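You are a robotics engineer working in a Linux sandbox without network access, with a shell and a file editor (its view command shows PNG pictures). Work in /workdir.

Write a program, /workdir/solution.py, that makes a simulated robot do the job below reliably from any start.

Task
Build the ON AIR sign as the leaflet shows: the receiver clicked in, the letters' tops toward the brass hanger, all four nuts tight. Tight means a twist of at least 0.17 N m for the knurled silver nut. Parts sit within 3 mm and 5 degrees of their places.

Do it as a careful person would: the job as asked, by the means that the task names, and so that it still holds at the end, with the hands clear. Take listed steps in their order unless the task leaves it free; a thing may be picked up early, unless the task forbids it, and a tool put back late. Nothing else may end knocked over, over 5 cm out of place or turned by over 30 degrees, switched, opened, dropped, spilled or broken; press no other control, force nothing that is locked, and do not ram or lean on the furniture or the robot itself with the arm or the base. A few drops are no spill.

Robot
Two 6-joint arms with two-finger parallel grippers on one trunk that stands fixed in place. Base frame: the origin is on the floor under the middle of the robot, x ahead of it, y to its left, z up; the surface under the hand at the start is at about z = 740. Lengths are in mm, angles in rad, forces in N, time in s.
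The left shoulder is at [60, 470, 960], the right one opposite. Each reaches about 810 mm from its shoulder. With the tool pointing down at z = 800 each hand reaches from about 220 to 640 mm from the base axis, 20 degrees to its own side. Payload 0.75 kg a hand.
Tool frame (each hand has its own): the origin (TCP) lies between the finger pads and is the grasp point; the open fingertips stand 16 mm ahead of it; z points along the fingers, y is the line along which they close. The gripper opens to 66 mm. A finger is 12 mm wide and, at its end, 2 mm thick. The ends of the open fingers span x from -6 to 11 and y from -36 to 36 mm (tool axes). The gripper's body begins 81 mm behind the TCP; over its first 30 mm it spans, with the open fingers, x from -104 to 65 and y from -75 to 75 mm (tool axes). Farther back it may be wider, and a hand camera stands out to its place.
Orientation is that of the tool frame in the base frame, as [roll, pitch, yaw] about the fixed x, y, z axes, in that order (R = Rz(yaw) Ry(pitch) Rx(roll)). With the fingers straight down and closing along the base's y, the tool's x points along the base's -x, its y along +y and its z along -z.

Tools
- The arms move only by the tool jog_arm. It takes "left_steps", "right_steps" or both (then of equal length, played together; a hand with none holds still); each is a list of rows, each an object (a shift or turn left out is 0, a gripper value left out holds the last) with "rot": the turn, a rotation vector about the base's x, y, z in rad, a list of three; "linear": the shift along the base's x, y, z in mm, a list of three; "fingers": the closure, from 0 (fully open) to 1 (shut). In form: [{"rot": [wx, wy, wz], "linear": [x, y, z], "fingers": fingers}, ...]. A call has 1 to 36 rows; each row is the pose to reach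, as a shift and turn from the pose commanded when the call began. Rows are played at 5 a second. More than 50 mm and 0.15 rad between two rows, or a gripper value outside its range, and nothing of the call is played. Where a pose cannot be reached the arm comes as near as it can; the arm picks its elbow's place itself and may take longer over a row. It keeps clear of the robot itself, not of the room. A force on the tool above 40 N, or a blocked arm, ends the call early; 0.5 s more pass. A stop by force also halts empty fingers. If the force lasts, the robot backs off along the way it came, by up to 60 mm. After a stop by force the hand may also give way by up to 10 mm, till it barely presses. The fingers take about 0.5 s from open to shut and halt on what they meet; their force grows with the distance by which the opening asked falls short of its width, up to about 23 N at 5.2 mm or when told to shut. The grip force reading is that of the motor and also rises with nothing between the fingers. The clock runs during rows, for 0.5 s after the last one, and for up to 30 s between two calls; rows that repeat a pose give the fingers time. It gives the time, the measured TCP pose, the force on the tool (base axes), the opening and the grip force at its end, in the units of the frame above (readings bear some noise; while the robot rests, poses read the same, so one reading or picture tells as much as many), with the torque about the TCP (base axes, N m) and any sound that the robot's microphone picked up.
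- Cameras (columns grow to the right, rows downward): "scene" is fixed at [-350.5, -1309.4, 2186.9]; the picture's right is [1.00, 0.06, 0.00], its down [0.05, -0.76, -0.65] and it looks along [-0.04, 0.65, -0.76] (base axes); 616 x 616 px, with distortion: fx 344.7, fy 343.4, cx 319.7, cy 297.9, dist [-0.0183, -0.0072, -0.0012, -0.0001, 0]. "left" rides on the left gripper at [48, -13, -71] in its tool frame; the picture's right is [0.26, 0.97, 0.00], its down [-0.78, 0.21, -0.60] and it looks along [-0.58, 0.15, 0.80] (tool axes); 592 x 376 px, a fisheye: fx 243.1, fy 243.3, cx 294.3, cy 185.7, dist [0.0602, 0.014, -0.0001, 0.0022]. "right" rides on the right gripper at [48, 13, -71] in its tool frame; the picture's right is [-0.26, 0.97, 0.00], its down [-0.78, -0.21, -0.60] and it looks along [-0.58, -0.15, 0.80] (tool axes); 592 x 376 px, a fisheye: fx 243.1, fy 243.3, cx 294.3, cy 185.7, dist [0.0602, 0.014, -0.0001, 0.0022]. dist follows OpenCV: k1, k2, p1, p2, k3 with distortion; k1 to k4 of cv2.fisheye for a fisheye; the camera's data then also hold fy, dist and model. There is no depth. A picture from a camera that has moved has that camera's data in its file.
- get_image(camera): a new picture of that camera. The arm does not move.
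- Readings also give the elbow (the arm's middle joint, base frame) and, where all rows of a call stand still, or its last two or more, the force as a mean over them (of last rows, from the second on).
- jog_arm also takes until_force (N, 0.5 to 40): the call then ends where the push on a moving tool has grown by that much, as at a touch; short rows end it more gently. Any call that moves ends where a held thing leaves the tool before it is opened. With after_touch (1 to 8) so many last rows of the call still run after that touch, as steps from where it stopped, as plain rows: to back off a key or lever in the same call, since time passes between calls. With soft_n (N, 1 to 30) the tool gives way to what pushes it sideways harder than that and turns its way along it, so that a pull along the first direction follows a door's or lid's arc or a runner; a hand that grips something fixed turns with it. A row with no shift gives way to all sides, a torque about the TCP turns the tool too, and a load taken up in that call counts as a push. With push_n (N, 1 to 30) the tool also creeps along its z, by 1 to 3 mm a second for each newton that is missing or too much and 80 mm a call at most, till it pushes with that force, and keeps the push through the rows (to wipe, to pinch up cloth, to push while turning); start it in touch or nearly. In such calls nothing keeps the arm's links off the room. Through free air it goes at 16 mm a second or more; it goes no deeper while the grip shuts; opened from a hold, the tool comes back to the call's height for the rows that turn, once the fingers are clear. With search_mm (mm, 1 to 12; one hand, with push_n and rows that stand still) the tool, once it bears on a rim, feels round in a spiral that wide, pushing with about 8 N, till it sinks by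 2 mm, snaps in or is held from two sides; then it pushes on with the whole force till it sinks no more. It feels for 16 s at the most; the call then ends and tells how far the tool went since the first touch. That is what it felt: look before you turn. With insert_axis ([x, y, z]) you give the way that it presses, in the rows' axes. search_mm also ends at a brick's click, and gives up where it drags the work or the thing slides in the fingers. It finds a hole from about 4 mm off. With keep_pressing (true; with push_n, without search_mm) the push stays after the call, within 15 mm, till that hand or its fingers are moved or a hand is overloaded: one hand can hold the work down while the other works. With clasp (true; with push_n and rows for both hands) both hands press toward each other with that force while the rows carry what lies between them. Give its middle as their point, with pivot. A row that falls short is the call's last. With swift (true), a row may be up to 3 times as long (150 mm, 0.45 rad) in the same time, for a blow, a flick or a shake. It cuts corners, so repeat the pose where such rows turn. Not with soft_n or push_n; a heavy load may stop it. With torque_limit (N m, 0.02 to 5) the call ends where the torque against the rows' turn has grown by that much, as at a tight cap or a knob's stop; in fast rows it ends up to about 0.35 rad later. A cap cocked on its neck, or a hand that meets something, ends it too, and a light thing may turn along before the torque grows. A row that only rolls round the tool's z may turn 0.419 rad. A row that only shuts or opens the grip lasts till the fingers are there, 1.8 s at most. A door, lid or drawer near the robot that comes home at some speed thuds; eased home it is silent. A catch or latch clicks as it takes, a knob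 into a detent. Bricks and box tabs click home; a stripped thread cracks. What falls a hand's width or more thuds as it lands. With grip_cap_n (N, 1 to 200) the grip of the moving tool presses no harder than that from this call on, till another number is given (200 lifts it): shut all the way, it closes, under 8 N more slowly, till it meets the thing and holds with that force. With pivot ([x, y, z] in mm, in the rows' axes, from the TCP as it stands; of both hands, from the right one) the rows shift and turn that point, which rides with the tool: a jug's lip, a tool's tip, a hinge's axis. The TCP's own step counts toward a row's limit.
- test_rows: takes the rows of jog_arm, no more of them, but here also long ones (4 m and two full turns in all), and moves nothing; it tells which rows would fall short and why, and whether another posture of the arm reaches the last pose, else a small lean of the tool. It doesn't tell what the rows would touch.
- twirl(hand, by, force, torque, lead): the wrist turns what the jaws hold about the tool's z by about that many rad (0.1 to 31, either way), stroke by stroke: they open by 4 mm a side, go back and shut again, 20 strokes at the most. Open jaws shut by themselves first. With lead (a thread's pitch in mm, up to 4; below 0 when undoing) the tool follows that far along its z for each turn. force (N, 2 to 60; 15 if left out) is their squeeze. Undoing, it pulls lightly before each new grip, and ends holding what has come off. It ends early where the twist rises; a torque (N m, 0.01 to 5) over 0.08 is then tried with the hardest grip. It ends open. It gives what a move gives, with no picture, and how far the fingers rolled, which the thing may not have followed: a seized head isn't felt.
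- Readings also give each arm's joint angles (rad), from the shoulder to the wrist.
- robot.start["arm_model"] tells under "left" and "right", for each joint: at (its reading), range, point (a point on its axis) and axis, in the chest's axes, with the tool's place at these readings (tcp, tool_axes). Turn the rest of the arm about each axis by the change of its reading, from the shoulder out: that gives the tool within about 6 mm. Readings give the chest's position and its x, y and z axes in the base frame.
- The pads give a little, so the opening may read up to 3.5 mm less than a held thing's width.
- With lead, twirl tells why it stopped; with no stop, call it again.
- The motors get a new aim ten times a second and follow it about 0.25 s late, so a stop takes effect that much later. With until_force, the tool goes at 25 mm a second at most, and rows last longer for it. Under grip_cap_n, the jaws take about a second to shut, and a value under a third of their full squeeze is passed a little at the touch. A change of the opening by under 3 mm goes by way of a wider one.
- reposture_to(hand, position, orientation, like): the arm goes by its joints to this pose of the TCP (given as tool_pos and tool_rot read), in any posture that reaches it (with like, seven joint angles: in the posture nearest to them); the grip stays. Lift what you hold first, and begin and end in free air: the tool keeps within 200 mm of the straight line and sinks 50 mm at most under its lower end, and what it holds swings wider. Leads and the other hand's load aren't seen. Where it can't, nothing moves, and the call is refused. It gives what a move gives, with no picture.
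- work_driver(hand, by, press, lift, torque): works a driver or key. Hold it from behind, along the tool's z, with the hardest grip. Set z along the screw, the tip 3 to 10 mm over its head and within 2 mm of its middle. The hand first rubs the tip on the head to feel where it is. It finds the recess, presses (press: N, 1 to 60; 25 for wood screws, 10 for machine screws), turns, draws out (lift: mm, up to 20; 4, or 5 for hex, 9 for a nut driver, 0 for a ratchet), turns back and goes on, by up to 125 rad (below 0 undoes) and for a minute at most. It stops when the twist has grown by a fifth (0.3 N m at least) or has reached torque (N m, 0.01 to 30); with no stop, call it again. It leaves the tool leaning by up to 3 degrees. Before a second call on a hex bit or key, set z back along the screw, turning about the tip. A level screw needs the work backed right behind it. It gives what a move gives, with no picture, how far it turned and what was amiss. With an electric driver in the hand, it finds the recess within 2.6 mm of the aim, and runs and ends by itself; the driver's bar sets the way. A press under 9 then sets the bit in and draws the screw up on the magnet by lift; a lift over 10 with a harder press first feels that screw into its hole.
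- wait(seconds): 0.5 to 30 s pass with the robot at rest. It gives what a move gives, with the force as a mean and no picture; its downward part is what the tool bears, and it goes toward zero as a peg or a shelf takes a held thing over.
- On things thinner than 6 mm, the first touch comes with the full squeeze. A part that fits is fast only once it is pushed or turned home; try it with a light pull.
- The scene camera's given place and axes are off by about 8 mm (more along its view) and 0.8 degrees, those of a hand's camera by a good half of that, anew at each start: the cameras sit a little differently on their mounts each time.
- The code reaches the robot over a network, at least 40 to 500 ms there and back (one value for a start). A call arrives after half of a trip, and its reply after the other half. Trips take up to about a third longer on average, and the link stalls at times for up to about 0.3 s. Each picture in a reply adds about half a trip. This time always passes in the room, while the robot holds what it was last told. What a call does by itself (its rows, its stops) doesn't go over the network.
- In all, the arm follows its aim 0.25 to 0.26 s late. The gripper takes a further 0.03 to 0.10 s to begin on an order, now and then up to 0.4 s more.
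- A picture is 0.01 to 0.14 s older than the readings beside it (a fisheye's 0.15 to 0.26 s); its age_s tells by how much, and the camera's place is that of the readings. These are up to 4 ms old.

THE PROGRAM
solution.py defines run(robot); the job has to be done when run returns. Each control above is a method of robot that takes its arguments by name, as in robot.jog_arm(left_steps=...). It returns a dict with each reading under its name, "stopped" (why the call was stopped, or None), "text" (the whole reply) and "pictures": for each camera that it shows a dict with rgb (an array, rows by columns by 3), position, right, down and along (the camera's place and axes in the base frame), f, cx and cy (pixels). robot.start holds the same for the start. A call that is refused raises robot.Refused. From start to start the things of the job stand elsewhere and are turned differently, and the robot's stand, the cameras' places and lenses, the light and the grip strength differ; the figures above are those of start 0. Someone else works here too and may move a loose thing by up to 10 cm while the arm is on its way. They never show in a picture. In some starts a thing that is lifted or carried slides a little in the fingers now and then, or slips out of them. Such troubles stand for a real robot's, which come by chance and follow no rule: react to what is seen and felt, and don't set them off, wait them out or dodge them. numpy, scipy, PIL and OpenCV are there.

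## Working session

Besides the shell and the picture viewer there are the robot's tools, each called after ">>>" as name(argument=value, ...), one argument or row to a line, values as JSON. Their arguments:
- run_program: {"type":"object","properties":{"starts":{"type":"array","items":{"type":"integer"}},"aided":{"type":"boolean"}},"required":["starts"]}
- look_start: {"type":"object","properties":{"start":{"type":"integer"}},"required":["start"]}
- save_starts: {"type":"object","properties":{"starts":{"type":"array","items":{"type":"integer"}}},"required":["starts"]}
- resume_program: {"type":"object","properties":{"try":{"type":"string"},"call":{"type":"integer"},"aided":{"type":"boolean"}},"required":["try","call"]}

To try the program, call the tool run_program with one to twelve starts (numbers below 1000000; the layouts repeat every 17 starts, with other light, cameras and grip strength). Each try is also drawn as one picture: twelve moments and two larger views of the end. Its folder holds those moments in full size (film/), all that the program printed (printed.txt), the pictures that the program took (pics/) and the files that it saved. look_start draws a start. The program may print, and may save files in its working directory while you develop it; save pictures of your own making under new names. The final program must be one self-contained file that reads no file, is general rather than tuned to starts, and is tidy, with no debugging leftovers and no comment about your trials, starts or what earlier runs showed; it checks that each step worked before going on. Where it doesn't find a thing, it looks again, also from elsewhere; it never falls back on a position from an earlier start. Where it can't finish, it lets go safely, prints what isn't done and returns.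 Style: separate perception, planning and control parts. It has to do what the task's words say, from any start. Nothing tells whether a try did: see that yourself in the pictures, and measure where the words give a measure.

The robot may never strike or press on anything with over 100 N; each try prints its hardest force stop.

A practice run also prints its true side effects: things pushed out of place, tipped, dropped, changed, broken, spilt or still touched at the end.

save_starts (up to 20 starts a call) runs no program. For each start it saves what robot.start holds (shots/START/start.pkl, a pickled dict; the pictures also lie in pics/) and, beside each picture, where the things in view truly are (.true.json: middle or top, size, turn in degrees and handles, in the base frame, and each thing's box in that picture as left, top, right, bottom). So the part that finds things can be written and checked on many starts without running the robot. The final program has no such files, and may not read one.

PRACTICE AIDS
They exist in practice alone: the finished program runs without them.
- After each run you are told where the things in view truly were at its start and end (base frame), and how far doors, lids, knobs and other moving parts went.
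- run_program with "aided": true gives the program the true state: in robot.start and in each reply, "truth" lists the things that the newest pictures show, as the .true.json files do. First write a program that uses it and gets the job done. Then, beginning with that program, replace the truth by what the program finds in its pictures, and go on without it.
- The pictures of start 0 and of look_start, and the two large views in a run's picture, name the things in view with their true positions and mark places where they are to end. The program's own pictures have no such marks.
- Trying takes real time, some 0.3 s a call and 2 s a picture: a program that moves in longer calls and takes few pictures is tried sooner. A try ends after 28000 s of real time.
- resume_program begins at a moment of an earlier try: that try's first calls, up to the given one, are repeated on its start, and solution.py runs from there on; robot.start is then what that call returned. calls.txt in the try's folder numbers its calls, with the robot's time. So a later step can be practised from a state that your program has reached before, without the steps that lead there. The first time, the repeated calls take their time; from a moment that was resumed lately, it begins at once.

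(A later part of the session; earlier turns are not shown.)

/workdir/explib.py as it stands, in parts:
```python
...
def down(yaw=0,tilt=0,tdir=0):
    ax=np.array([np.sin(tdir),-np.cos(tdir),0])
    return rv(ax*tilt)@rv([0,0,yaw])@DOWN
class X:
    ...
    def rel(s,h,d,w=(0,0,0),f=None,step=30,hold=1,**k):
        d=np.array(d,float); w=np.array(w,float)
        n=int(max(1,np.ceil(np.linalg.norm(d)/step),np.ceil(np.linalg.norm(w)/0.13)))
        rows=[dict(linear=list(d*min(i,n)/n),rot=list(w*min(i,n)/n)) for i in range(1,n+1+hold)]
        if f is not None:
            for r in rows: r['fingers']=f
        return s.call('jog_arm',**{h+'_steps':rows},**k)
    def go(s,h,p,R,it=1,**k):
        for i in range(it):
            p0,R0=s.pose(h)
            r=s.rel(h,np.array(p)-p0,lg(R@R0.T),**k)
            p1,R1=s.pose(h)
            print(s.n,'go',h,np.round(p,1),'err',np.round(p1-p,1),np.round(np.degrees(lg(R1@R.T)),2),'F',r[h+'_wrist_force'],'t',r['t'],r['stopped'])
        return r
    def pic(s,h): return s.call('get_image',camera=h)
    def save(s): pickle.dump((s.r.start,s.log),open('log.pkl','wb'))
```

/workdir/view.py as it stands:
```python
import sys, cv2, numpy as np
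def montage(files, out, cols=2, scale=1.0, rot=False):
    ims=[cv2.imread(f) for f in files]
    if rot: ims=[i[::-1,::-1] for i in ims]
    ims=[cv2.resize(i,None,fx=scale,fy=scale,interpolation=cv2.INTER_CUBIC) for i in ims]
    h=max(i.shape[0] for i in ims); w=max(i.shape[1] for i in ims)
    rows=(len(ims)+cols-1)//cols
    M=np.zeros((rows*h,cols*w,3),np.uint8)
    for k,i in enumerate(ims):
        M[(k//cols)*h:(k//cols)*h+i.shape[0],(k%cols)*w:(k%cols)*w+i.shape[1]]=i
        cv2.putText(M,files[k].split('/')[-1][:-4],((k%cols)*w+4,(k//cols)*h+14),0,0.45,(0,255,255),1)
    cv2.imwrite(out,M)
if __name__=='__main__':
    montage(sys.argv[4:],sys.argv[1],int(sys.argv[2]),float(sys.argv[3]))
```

View /workdir/tmp/a.png

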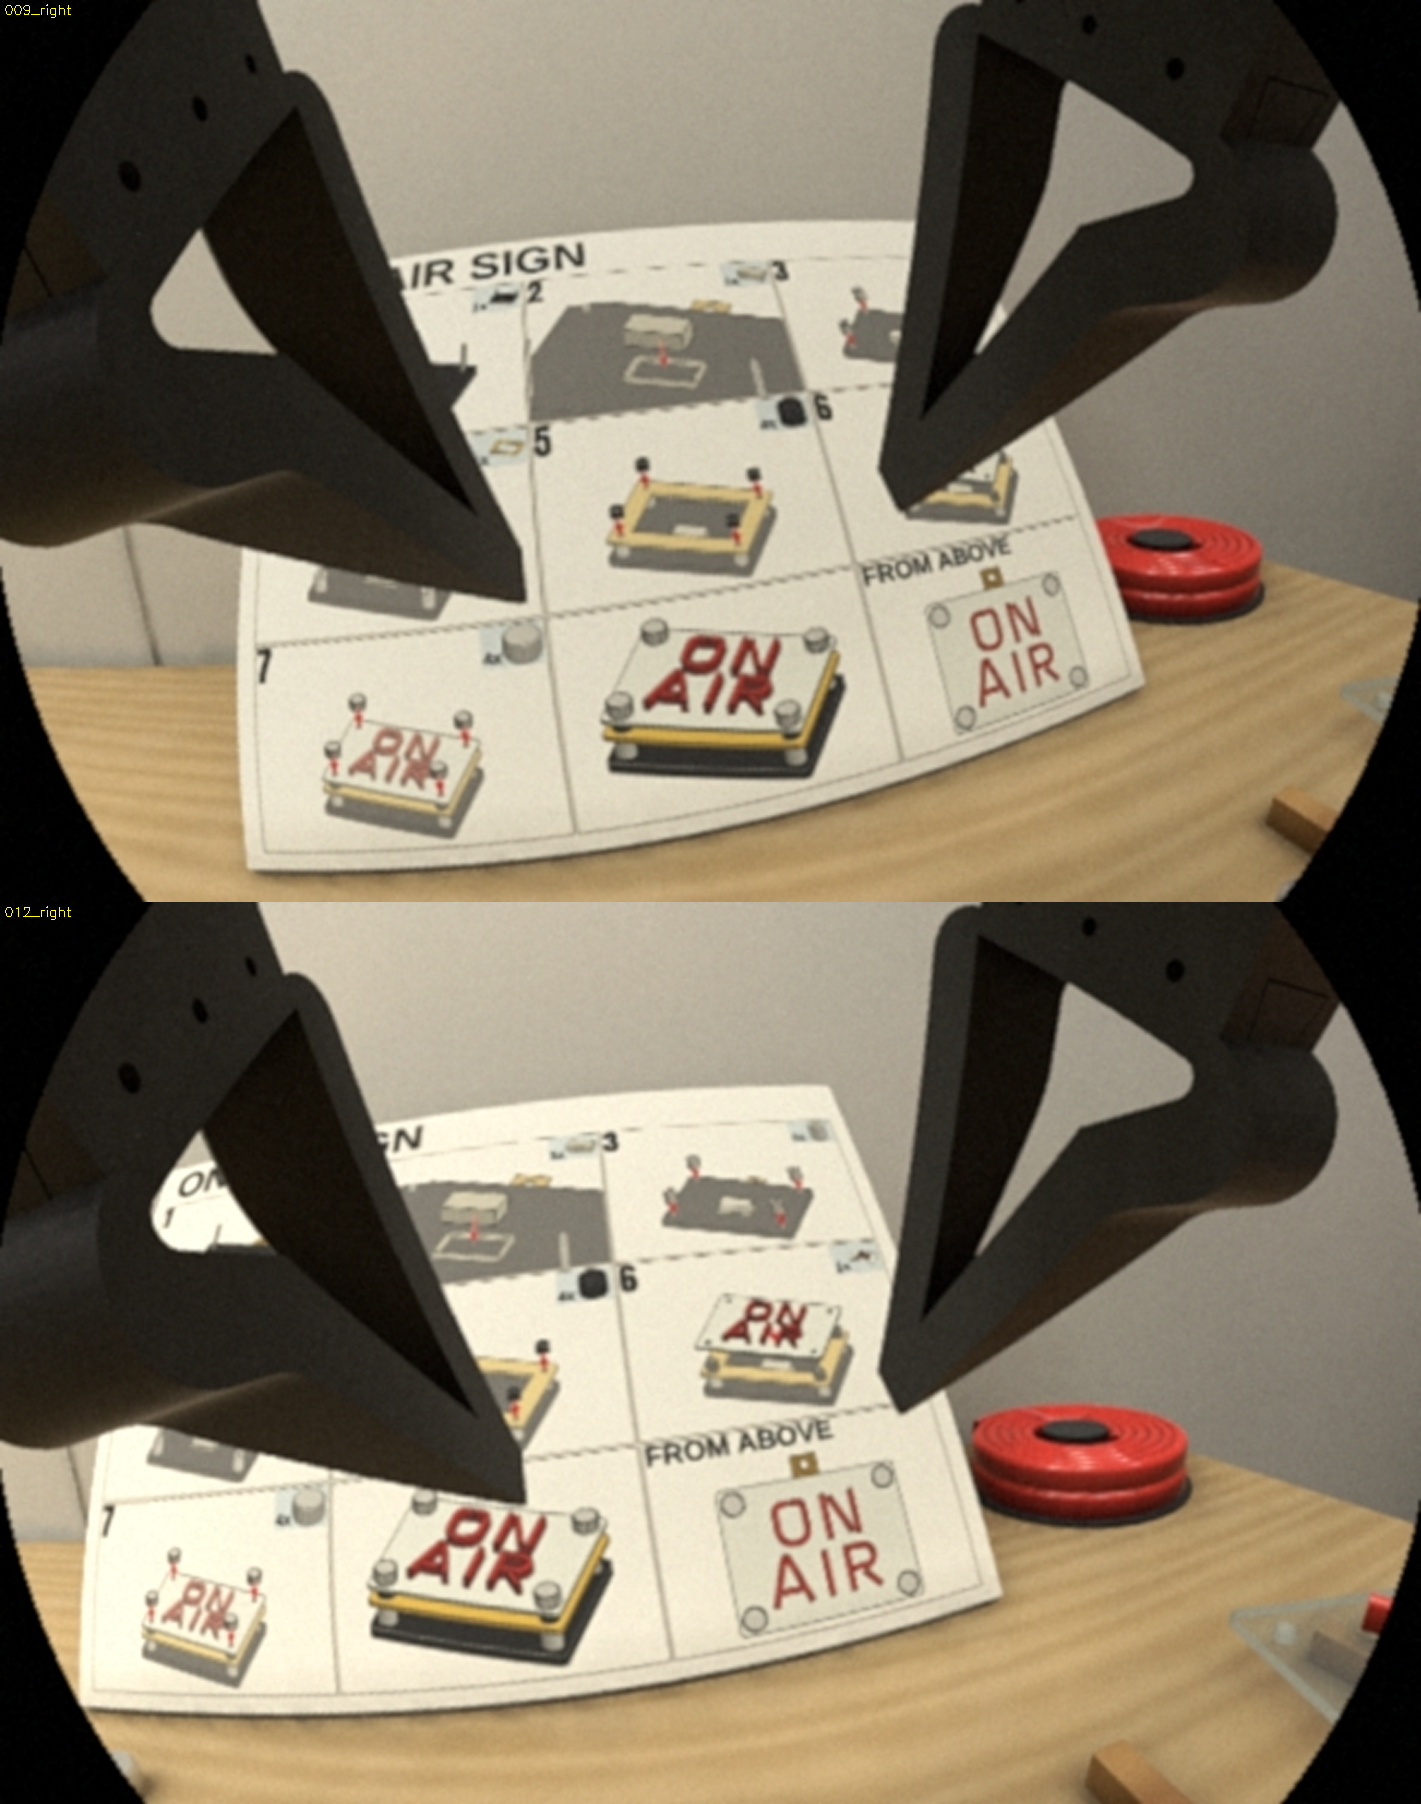

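View /workdir/tmp/b.png

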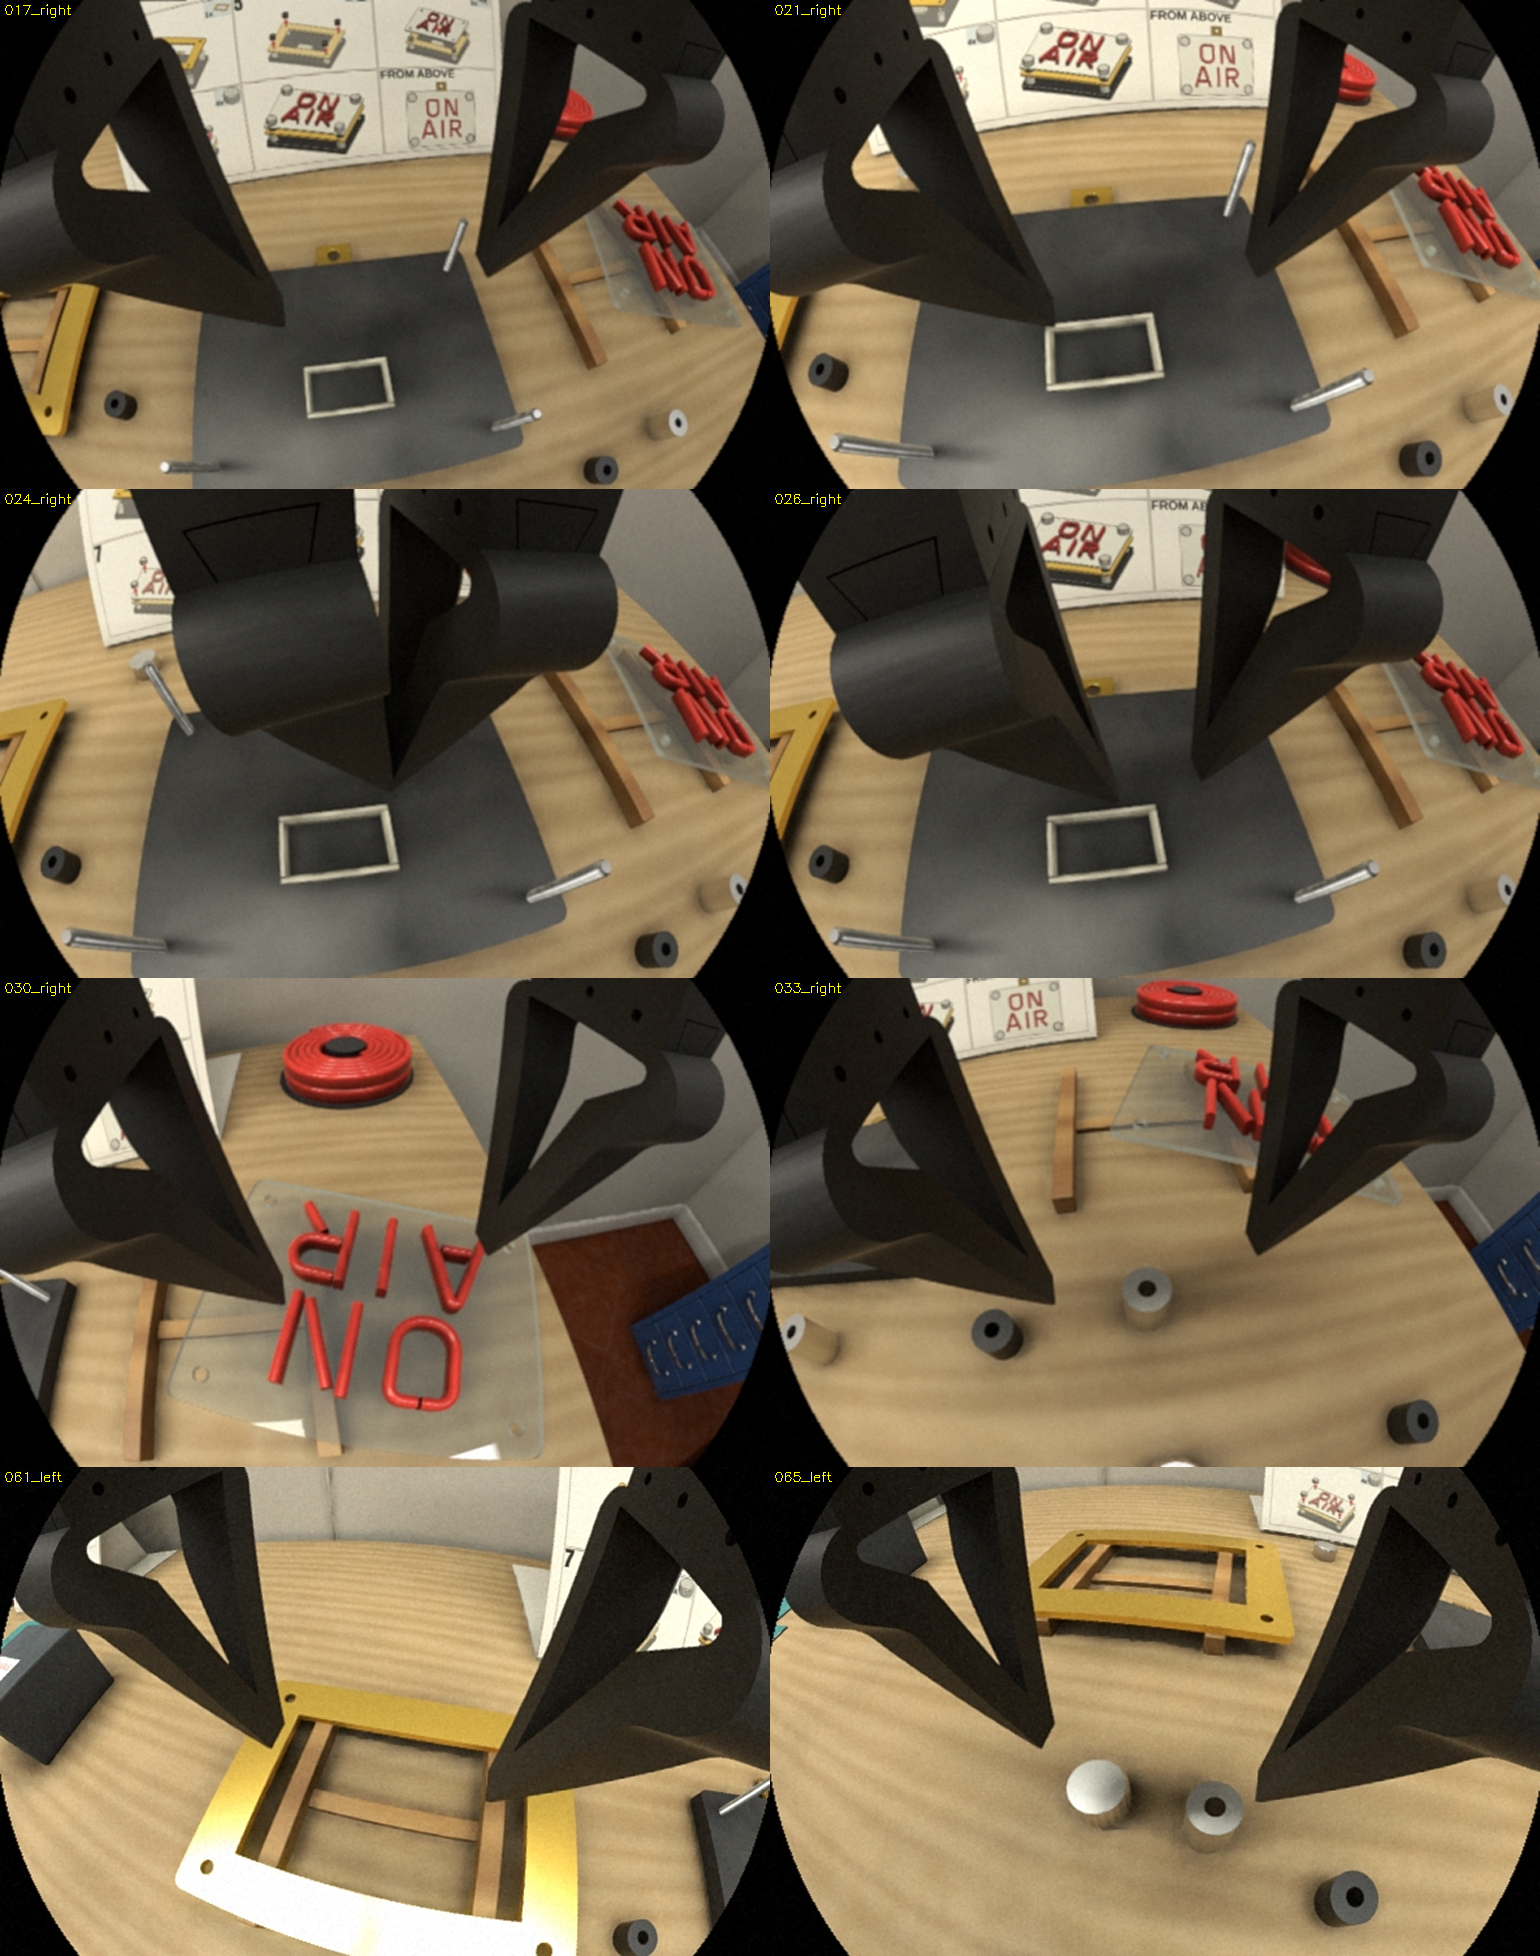

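```bash
cd /workdir
cat > kin.py <<'E'
import numpy as np
from scipy.spatial.transform import Rotation as Rot
def rpy(v): return Rot.from_euler('xyz',v).as_matrix()
def rv(v): return Rot.from_rotvec(v).as_matrix()
def lg(R): return Rot.from_matrix(R).as_rotvec()
J6=[0,1,3,4,5,6]
def rx(a): c,s=np.cos(a),np.sin(a); return np.array([[1,0,0],[0,c,-s],[0,s,c]])
def ry(a): c,s=np.cos(a),np.sin(a); return np.array([[c,0,s],[0,1,0],[-s,0,c]])
def rz(a): c,s=np.cos(a),np.sin(a); return np.array([[c,-s,0],[s,c,0],[0,0,1]])
T0=np.array([[0,0,1.],[0,1,0],[-1,0,0]])
class Arm:
    def __init__(s,h):
        s.s=-1 if h=='left' else 1
        s.base=np.array([60,-470*s.s,960.]); s.L3=199.7
    def fk(s,q,full=False):
        R=rz(s.s*q[0]); ax=[s.s*R[:,2],R[:,1]]; P=[s.base,s.base]
        R=R@ry(q[1]); e=s.base+R@[60,0,300]; ax.append(R[:,1]); P.append(e)
        R=R@ry(q[2]-np.pi/2); w=e+300*R[:,0]; ax.append(s.s*R[:,0]); P.append(w)
        R=R@rx(s.s*q[3]); ax.append(R[:,1]); P.append(w)
        R=R@ry(q[4]); ax.append(s.s*R[:,0]); P.append(w)
        R=R@rx(s.s*q[5]); p=w+s.L3*R[:,0]; R=R@T0
        if full:
            ax=np.array(ax);P=np.array(P)
            return p,R,np.vstack([np.cross(ax,p-P).T,ax.T])
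        return p,R
    def ik(s,p,R,q):
        q=np.array(q,float)
        for i in range(30):
            p0,R0,J=s.fk(q,True); e=np.r_[p-p0,lg(R@R0.T)]
            d=np.linalg.solve(J,e); q+=d*min(1,0.3/max(abs(d).max(),1e-9))
            if abs(d).max()<1e-8: break
        return q
E
cat > an1.py <<'E'
from kin import *
import pickle,sys
np.set_printoptions(precision=1,suppress=True,linewidth=200)
st,log=pickle.load(open(sys.argv[1],'rb'))
h=sys.argv[2]; A=Arm(h)
m=st['arm_model'][h]; q=np.array(m['at'])[J6]; p,R=A.fk(q); print(p-[0,0,960]-m['tcp'],lg(R@np.array(m['tool_axes']))*1e3)
pc,Rc=np.array(st[h+'_tool_pos']),rpy(st[h+'_tool_rot'])
for n,k,r in log:
    if n!='jog_arm' or h+'_steps' not in k: continue
    row=k[h+'_steps'][-1]; pc=pc+row['linear']; Rc=rv(row['rot'])@Rc
    q=np.array(r[h+'_joint angles'])[J6]; p,R,J=A.fk(q,True)
    qc=A.ik(pc,Rc,q); J[:3]/=1000
    tau=J.T@np.r_[r[h+'_wrist_force'],r[h+'_moment']]
    print((p-r[h+'_tool_pos']),'dq',(qc-q)*1e3,'tau',tau*10, np.round(q,2)*10)
E
python3 an1.py runs/002_start0/log.pkl right
python3 - <<'E'
import pickle,numpy as np
from kin import *
np.set_printoptions(precision=2,suppress=True,linewidth=200)
for s in range(6):
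    d=pickle.load(open(f'shots/{s}/start.pkl','rb'))
    for h in ('left','right'):
        p=d['pictures'][h]; R=rpy(d[h+'_tool_rot'])
        Rc=np.c_[p['right'],p['down'],p['along']]
        print(s,h,R.T@(p['position']-d[h+'_tool_pos']),np.degrees(lg(R.T@Rc)),p['f'],p['fy'],p['cx'],p['cy'],p['dist']*100)
E
```

```text
[0.3 0.2 0. ] [0.  0.8 0.7]
[ 0.3  0.6 -0.4] dq [  5.7  12.7 -25.2  -2.4   3.5  11.9] tau [-11.2   7.8  35.2   0.7  25.7  -0.3] [ 7.6  4.8 13.  -2.6 11.3  8.4]
[ 0.1  0.6 -0.1] dq [  4.7  12.8 -27.    0.2   6.6   4.3] tau [-13.2   9.5  36.3  -0.3  25.4  -0.3] [ 7.7  5.  12.7 -2.7 11.3  8.6]
[-0.1  0.9 -0.8] dq [  4.8   6.6 -34.   14.2   9.7  -7.1] tau [-13.6   0.3  25.7   3.7  19.9  -0. ] [ 8.   7.  12.8 -8.6  7.5 13.1]
[-0.5  0.9 -0.7] dq [  4.    2.  -32.8  16.1  10.2  -8.2] tau [-11.    2.4  21.6   1.4  15.   -1.5] [ 8.   7.  12.7 -8.5  7.6 13.2]
[0.5 0.5 0.3] dq [ -0.5 -18.  -13.   21.1   8.4 -13.7] tau [ 11.   11.  -23.2  -3.  -14.5  -0.1] [  6.6   5.3  16.5 -10.5   5.2  14.8]
[ 0.2  0.5 -0.5] dq [  3.6  10.4 -27.9   4.   11.   -3.6] tau [-3.9 10.3 37.5 -1.2 25.9  0.8] [ 7.1  6.3 12.  -0.1 13.1  7.4]
[ 0.9 -0.7 -0.2] dq [  3.5   9.9 -24.3   7.5   4.5  -5.8] tau [-3.2  9.7 33.7 -1.7 24.4  0.8] [ 7.2  6.5 11.9 -0.  13.   7.2]
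[-0.4  0.3 -0.2] dq [ -0.7   7.5 -20.1   7.6   3.6  -7.1] tau [ 2.3  1.5 22.5  0.6 18.9  0.9] [ 7.2  6.5 11.9  0.  13.   7.2]
[ 0.3 -0.2 -0.1] dq [ -0.1  17.  -17.4   7.3   7.3  -2.5] tau [  1.  -22.8 -16.8  -0.3  -3.1   0.1] [ 7.2  7.  12.6  0.  11.6  7.1]
[ 0.8 -0.2 -0.3] dq [ -1.5  20.8 -25.7   7.1  17.8  -5. ] tau [ -2.9 -15.5 -13.4  -0.7  -3.6  -0.3] [ 7.2  7.1 12.7  0.  11.6  7.2]
[ 0.2 -0.4 -1.1] dq [ -2.8  13.4 -32.5   4.3  10.7  -6.2] tau [ 0.1 12.6 38.9  0.4 25.1  0.4] [ 7.2  7.2 12.6  0.  11.8  7.2]
[ 0.2 -0.5 -0.8] dq [ -2.8  12.4 -31.5   4.3  20.7  -6.2] tau [ 0.9 -7.1 -4.8  1.5 -0.2  0.4] [ 7.2  7.2 12.6  0.  11.7  7.2]
[ 0.2 -0.1 -0.7] dq [ -2.8  12.4 -31.5   5.3  17.7  -6.2] tau [-1.9 -0.8  7.7 -0.5  5.6 -0.1] [ 7.2  7.2 12.6  0.  11.7  7.2]
[ 0.  -0.  -0.4] dq [  1.7 -11.   -6.5  -8.3   3.8   9.5] tau [  2.4   3.4 -27.2   0.9 -19.8   0.7] [ 0.7  4.2 17.4  0.1 10.   0.6]
[0.5 0.2 0.3] dq [ -0.1 -12.3  -1.8 -13.2  -0.8  11.7] tau [  0.8   2.1 -30.3   0.8 -20.2  -0.4] [ 0.7  4.  17.5  0.  10.   0.7]
[ 0.2 -0.1 -0.2] dq [ 12.4   6.9  -0.8 -10.9 -11.6  23.5] tau [ -2.8   1.5 -26.2  -1.4 -15.2  -0.4] [ 4.4  2.4 22.1 -0.1  6.9  4.5]
[ 0.5 -0.2 -0.1] dq [ 9.3 25.  -5.   3.8 -3.9  5.6] tau [ -3.5 -10.4 -10.1  -3.3  -1.6  -1.4] [ 4.5  2.4 22.1 -0.1  6.7  4.7]
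[-0.1  0.1  0.2] dq [  5.9  27.  -10.5   3.8  -2.4   2.2] tau [-3.8 -6.2  4.3 -3.1  4.2 -1.1] [ 4.5  2.4 22.1 -0.1  6.7  4.7]
[-0.1  0.1  0. ] dq [  4.6  27.  -14.    3.8  -0.9   0.8] tau [-2.1 -4.3  5.1 -1.9  4.1 -0.8] [ 4.5  2.5 22.1 -0.1  6.7  4.7]
[ 0.2 -0.2 -0.2] dq [  3.2  25.  -17.5   3.9   0.6  -0.6] tau [-1.3 -1.7 10.7 -1.6  6.2 -0.7] [ 4.5  2.5 22.1 -0.1  6.7  4.7]
[ 0.2 -0.3 -0.2] dq [  1.9  24.  -21.    3.9   2.   -1.9] tau [-1.5  4.7 23.1 -1.3 11.1 -0.5] [ 4.5  2.5 22.1 -0.1  6.7  4.7]
[ 0.3 -0.1  0. ] dq [  0.5  21.  -22.5   3.9   3.5  -3.3] tau [-3.3  4.3 24.9 -2.3 13.3 -0.9] [ 4.5  2.6 22.1 -0.1  6.7  4.7]
[ 0.2 -0.1 -0.3] dq [ -0.8  21.  -21.    3.9   4.   -4.7] tau [ 2.2  5.7 26.5  0.7 12.4  0.1] [ 4.5  2.6 22.1 -0.1  6.7  4.7]
[0.7 0.2 0.1] dq [ -2.1  23.  -22.6   4.    5.5  -6. ] tau [ 1.6  0.2 17.7  0.6 10.   0. ] [ 4.5  2.6 22.  -0.1  6.7  4.7]
[ 0.6 -0.   0.1] dq [ -3.5  23.  -25.1   4.    7.   -7.4] tau [-0.5  6.2 29.1  0.3 14.4  0.4] [ 4.5  2.6 22.  -0.1  6.7  4.7]
[ 0.4 -0.1  0.1] dq [ -2.1  21.  -21.6   4.    5.5  -6. ] tau [-1.9 -0.2 14.6 -1.1  9.2 -0.5] [ 4.5  2.6 22.  -0.1  6.7  4.7]
[-0.  -0.5 -0.5] dq [ -0.8  17.  -18.    3.9   4.   -4.7] tau [-1.2 -1.9  3.3 -1.6  3.1 -0.9] [ 4.5  2.6 22.  -0.1  6.7  4.7]
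[-0.6  0.3 -0.7] dq [ -1.5  15.  -14.5   3.9   3.5  -3.3] tau [-2.  -6.7 -6.1 -1.7 -0.5 -1. ] [ 4.6  2.6 22.  -0.1  6.7  4.7]
[ 0.4  0.3 -0.5] dq [ -0.1  13.  -11.    3.9   6.   -2.9] tau [ -2.8  -6.6 -19.7  -2.2  -8.4  -0.8] [ 4.6  2.6 22.  -0.1  6.6  4.7]
[ 0.5  0.2 -0.4] dq [ 1.2 11.  -8.5  3.9  4.6 -1.6] tau [ -1.5  -3.9 -18.5  -1.5  -8.8  -0.8] [ 4.6  2.6 22.  -0.1  6.6  4.7]
[ 0.6 -0.  -0.3] dq [ 2.6  9.  -7.   3.8  3.1 -0.2] tau [ -2.8  -3.  -18.3  -2.5  -9.4  -0.9] [ 4.6  2.6 22.1 -0.1  6.6  4.7]
[0.2 0.4 0. ] dq [ 2.9  9.  -7.5  3.8  1.6  1.2] tau [ -0.8  -2.3 -20.7  -1.9 -10.3  -1.1] [ 4.6  2.6 22.1 -0.1  6.6  4.7]
[0.3 0.4 0. ] dq [ 4.3  7.  -5.   3.8  0.1  2.6] tau [ -0.6  -0.3 -21.9  -0.9 -12.4  -0.5] [ 4.6  2.6 22.1 -0.1  6.6  4.7]
[0.6 0.1 0.2] dq [ 5.7  5.  -1.6  3.7 -1.4  2.1] tau [ -1.7   0.4 -17.   -2.1  -9.3  -1. ] [ 4.6  2.6 22.1 -0.1  6.6  4.7]
[-0.1  0.3 -0.2] dq [ 5.1  3.  -5.1  3.7 -0.8  3.5] tau [ -4.    4.5 -21.7  -2.6 -13.6  -0.8] [ 4.6  2.6 22.2 -0.1  6.6  4.7]
[0.  0.3 0. ] dq [ 4.5  5.  -8.6  3.7  0.7  2.9] tau [ -0.2  -0.1 -22.9  -1.2 -12.8  -0.8] [ 4.6  2.6 22.2 -0.1  6.6  4.7]
[0.8 0.3 0.2] dq [ 5.9  8.  -7.2  3.7 -0.7  2.3] tau [ -5.3   2.9 -22.7  -3.3 -13.8  -0.9] [ 4.6  2.5 22.3 -0.1  6.6  4.8]
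0 left [ 48.53 -13.16 -71.8 ] [-31.06 -23.99  72.41] 243.1 243.3 294.3 185.7 [ 6.02  1.4  -0.01  0.22]
0 right [ 48.44  12.72 -71.13] [-25.63 -33.34 100.8 ] 243.1 243.3 294.3 185.7 [ 6.02  1.4  -0.01  0.22]
1 left [ 47.66 -13.1  -72.08] [-31.23 -24.    72.34] 243.1 243.3 294.3 185.7 [ 6.02  1.4  -0.01  0.22]
1 right [ 47.85  12.92 -70.91] [-25.83 -33.43 100.71] 243.1 243.3 294.3 185.7 [ 6.02  1.4  -0.01  0.22]
2 left [ 48.91 -13.51 -72.07] [-31.15 -24.    72.45] 243.1 243.3 294.3 185.7 [ 6.02  1.4  -0.01  0.22]
2 right [ 48.31  12.58 -70.96] [-25.76 -33.35 100.88] 243.1 243.3 294.3 185.7 [ 6.02  1.4  -0.01  0.22]
3 left [ 47.68 -12.75 -71.24] [-31.17 -23.93  72.4 ] 243.1 243.3 294.3 185.7 [ 6.02  1.4  -0.01  0.22]
3 right [ 47.91  12.66 -70.98] [-25.73 -33.41 100.82] 243.1 243.3 294.3 185.7 [ 6.02  1.4  -0.01  0.22]
4 left [ 47.77 -12.04 -71.86] [-31.15 -23.92  72.43] 243.1 243.3 294.3 185.7 [ 6.02  1.4  -0.01  0.22]
4 right [ 47.92  12.81 -71.22] [-25.65 -33.31 100.7 ] 243.1 243.3 294.3 185.7 [ 6.02  1.4  -0.01  0.22]
5 left [ 47.21 -13.   -71.98] [-31.16 -23.96  72.47] 243.1 243.3 294.3 185.7 [ 6.02  1.4  -0.01  0.22]
5 right [ 48.15  12.8  -71.11] [-25.66 -33.39 100.76] 243.1 243.3 294.3 185.7 [ 6.02  1.4  -0.01  0.22]
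```

```bash
cd /workdir; cat >> kin.py <<'E'
    def ika(s,p,R):
        w=p-s.L3*R[:,2]-s.base; hd=np.arctan2(w[1],w[0]); r=np.hypot(w[0],w[1]); d=np.linalg.norm(w)
        a=np.hypot(60,300); b=300
        if d>a+b-1e-6: return None
        el=np.arctan2(w[2],r)+np.arccos((a*a+d*d-b*b)/(2*a*d)); bend=np.pi-np.arccos((a*a+b*b-d*d)/(2*a*b))
        q1=np.arctan2(300,60)-el; q2=bend+np.arctan2(60,300)
        M=(rz(hd)@ry(q1+q2-np.pi/2)).T@R@T0.T
        q4=np.arccos(np.clip(M[0,0],-1,1)); q3=np.arctan2(M[1,0],-M[2,0]); q5=np.arctan2(M[0,1],M[0,2])
        return np.array([s.s*hd,q1,q2,s.s*q3,q4,s.s*q5])
E
cat > e2.py <<'E'
def run(robot):
    x=X(robot); rng=np.random.default_rng(1)
    T={t['name']:t for t in robot.start['truth']}
    B=np.array(T['studded back board']['centre'][:2]); F=np.array(T['gold frame']['centre'][:2]); P=np.array(T['lettered clear plate']['centre'][:2])
    park={'left':[330,430,980],'right':[330,-430,980]}
    try:
        for h in park: x.go(h,park[h],down())
        for h,targets in (('right',[B]*12+[P]*4),('left',[B]*9+[F]*8)):
            A=Arm(h)
            x.go(h,[400,park[h][1]*0.4,900],down(0,-0.3,0))
            for f in (0,0.3,0.6,0.75,0.88,1.0):
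                x.rel(h,[0,0,0],f=f,hold=3); x.pic(h)
            x.rel(h,[0,0,0],f=0,hold=2)
            views=[]
            for c in targets:
                for k in range(5000):
                    yaw=rng.uniform(-1.7,1.7); R=down(yaw,rng.uniform(0,0.6),rng.uniform(-np.pi,np.pi))
                    d=R@np.array([-np.sin(a:=rng.uniform(0.2,0.5)),rng.uniform(-.15,.15),np.cos(a)])
                    cam=np.r_[c,745]-d*rng.uniform(190,330); p=cam-R@[48,0,-71]
                    q=A.ika(p,R)
                    if q is None or p[2]<860 or p[0]>560 or p[0]<250 or q[2]<0.6 or q[4]<0.4 or q[4]>2.0 or abs(q[5])>2.6 or abs(q[3])>1.2: continue
                    if (p+R@[-104,0,-81])[0]>610 or (p+R@[0,0,-200])[0]>600: continue
                    views.append((yaw,p,R)); break
            views.sort(key=lambda v:v[0])
            for yaw,p,R in views:
                x.go(h,p,R,hold=3); x.pic(h)
            x.go(h,park[h],down())
    finally: x.save()
E
cat kin.py explib.py e2.py > solution.py
```

```text
(no output)
```

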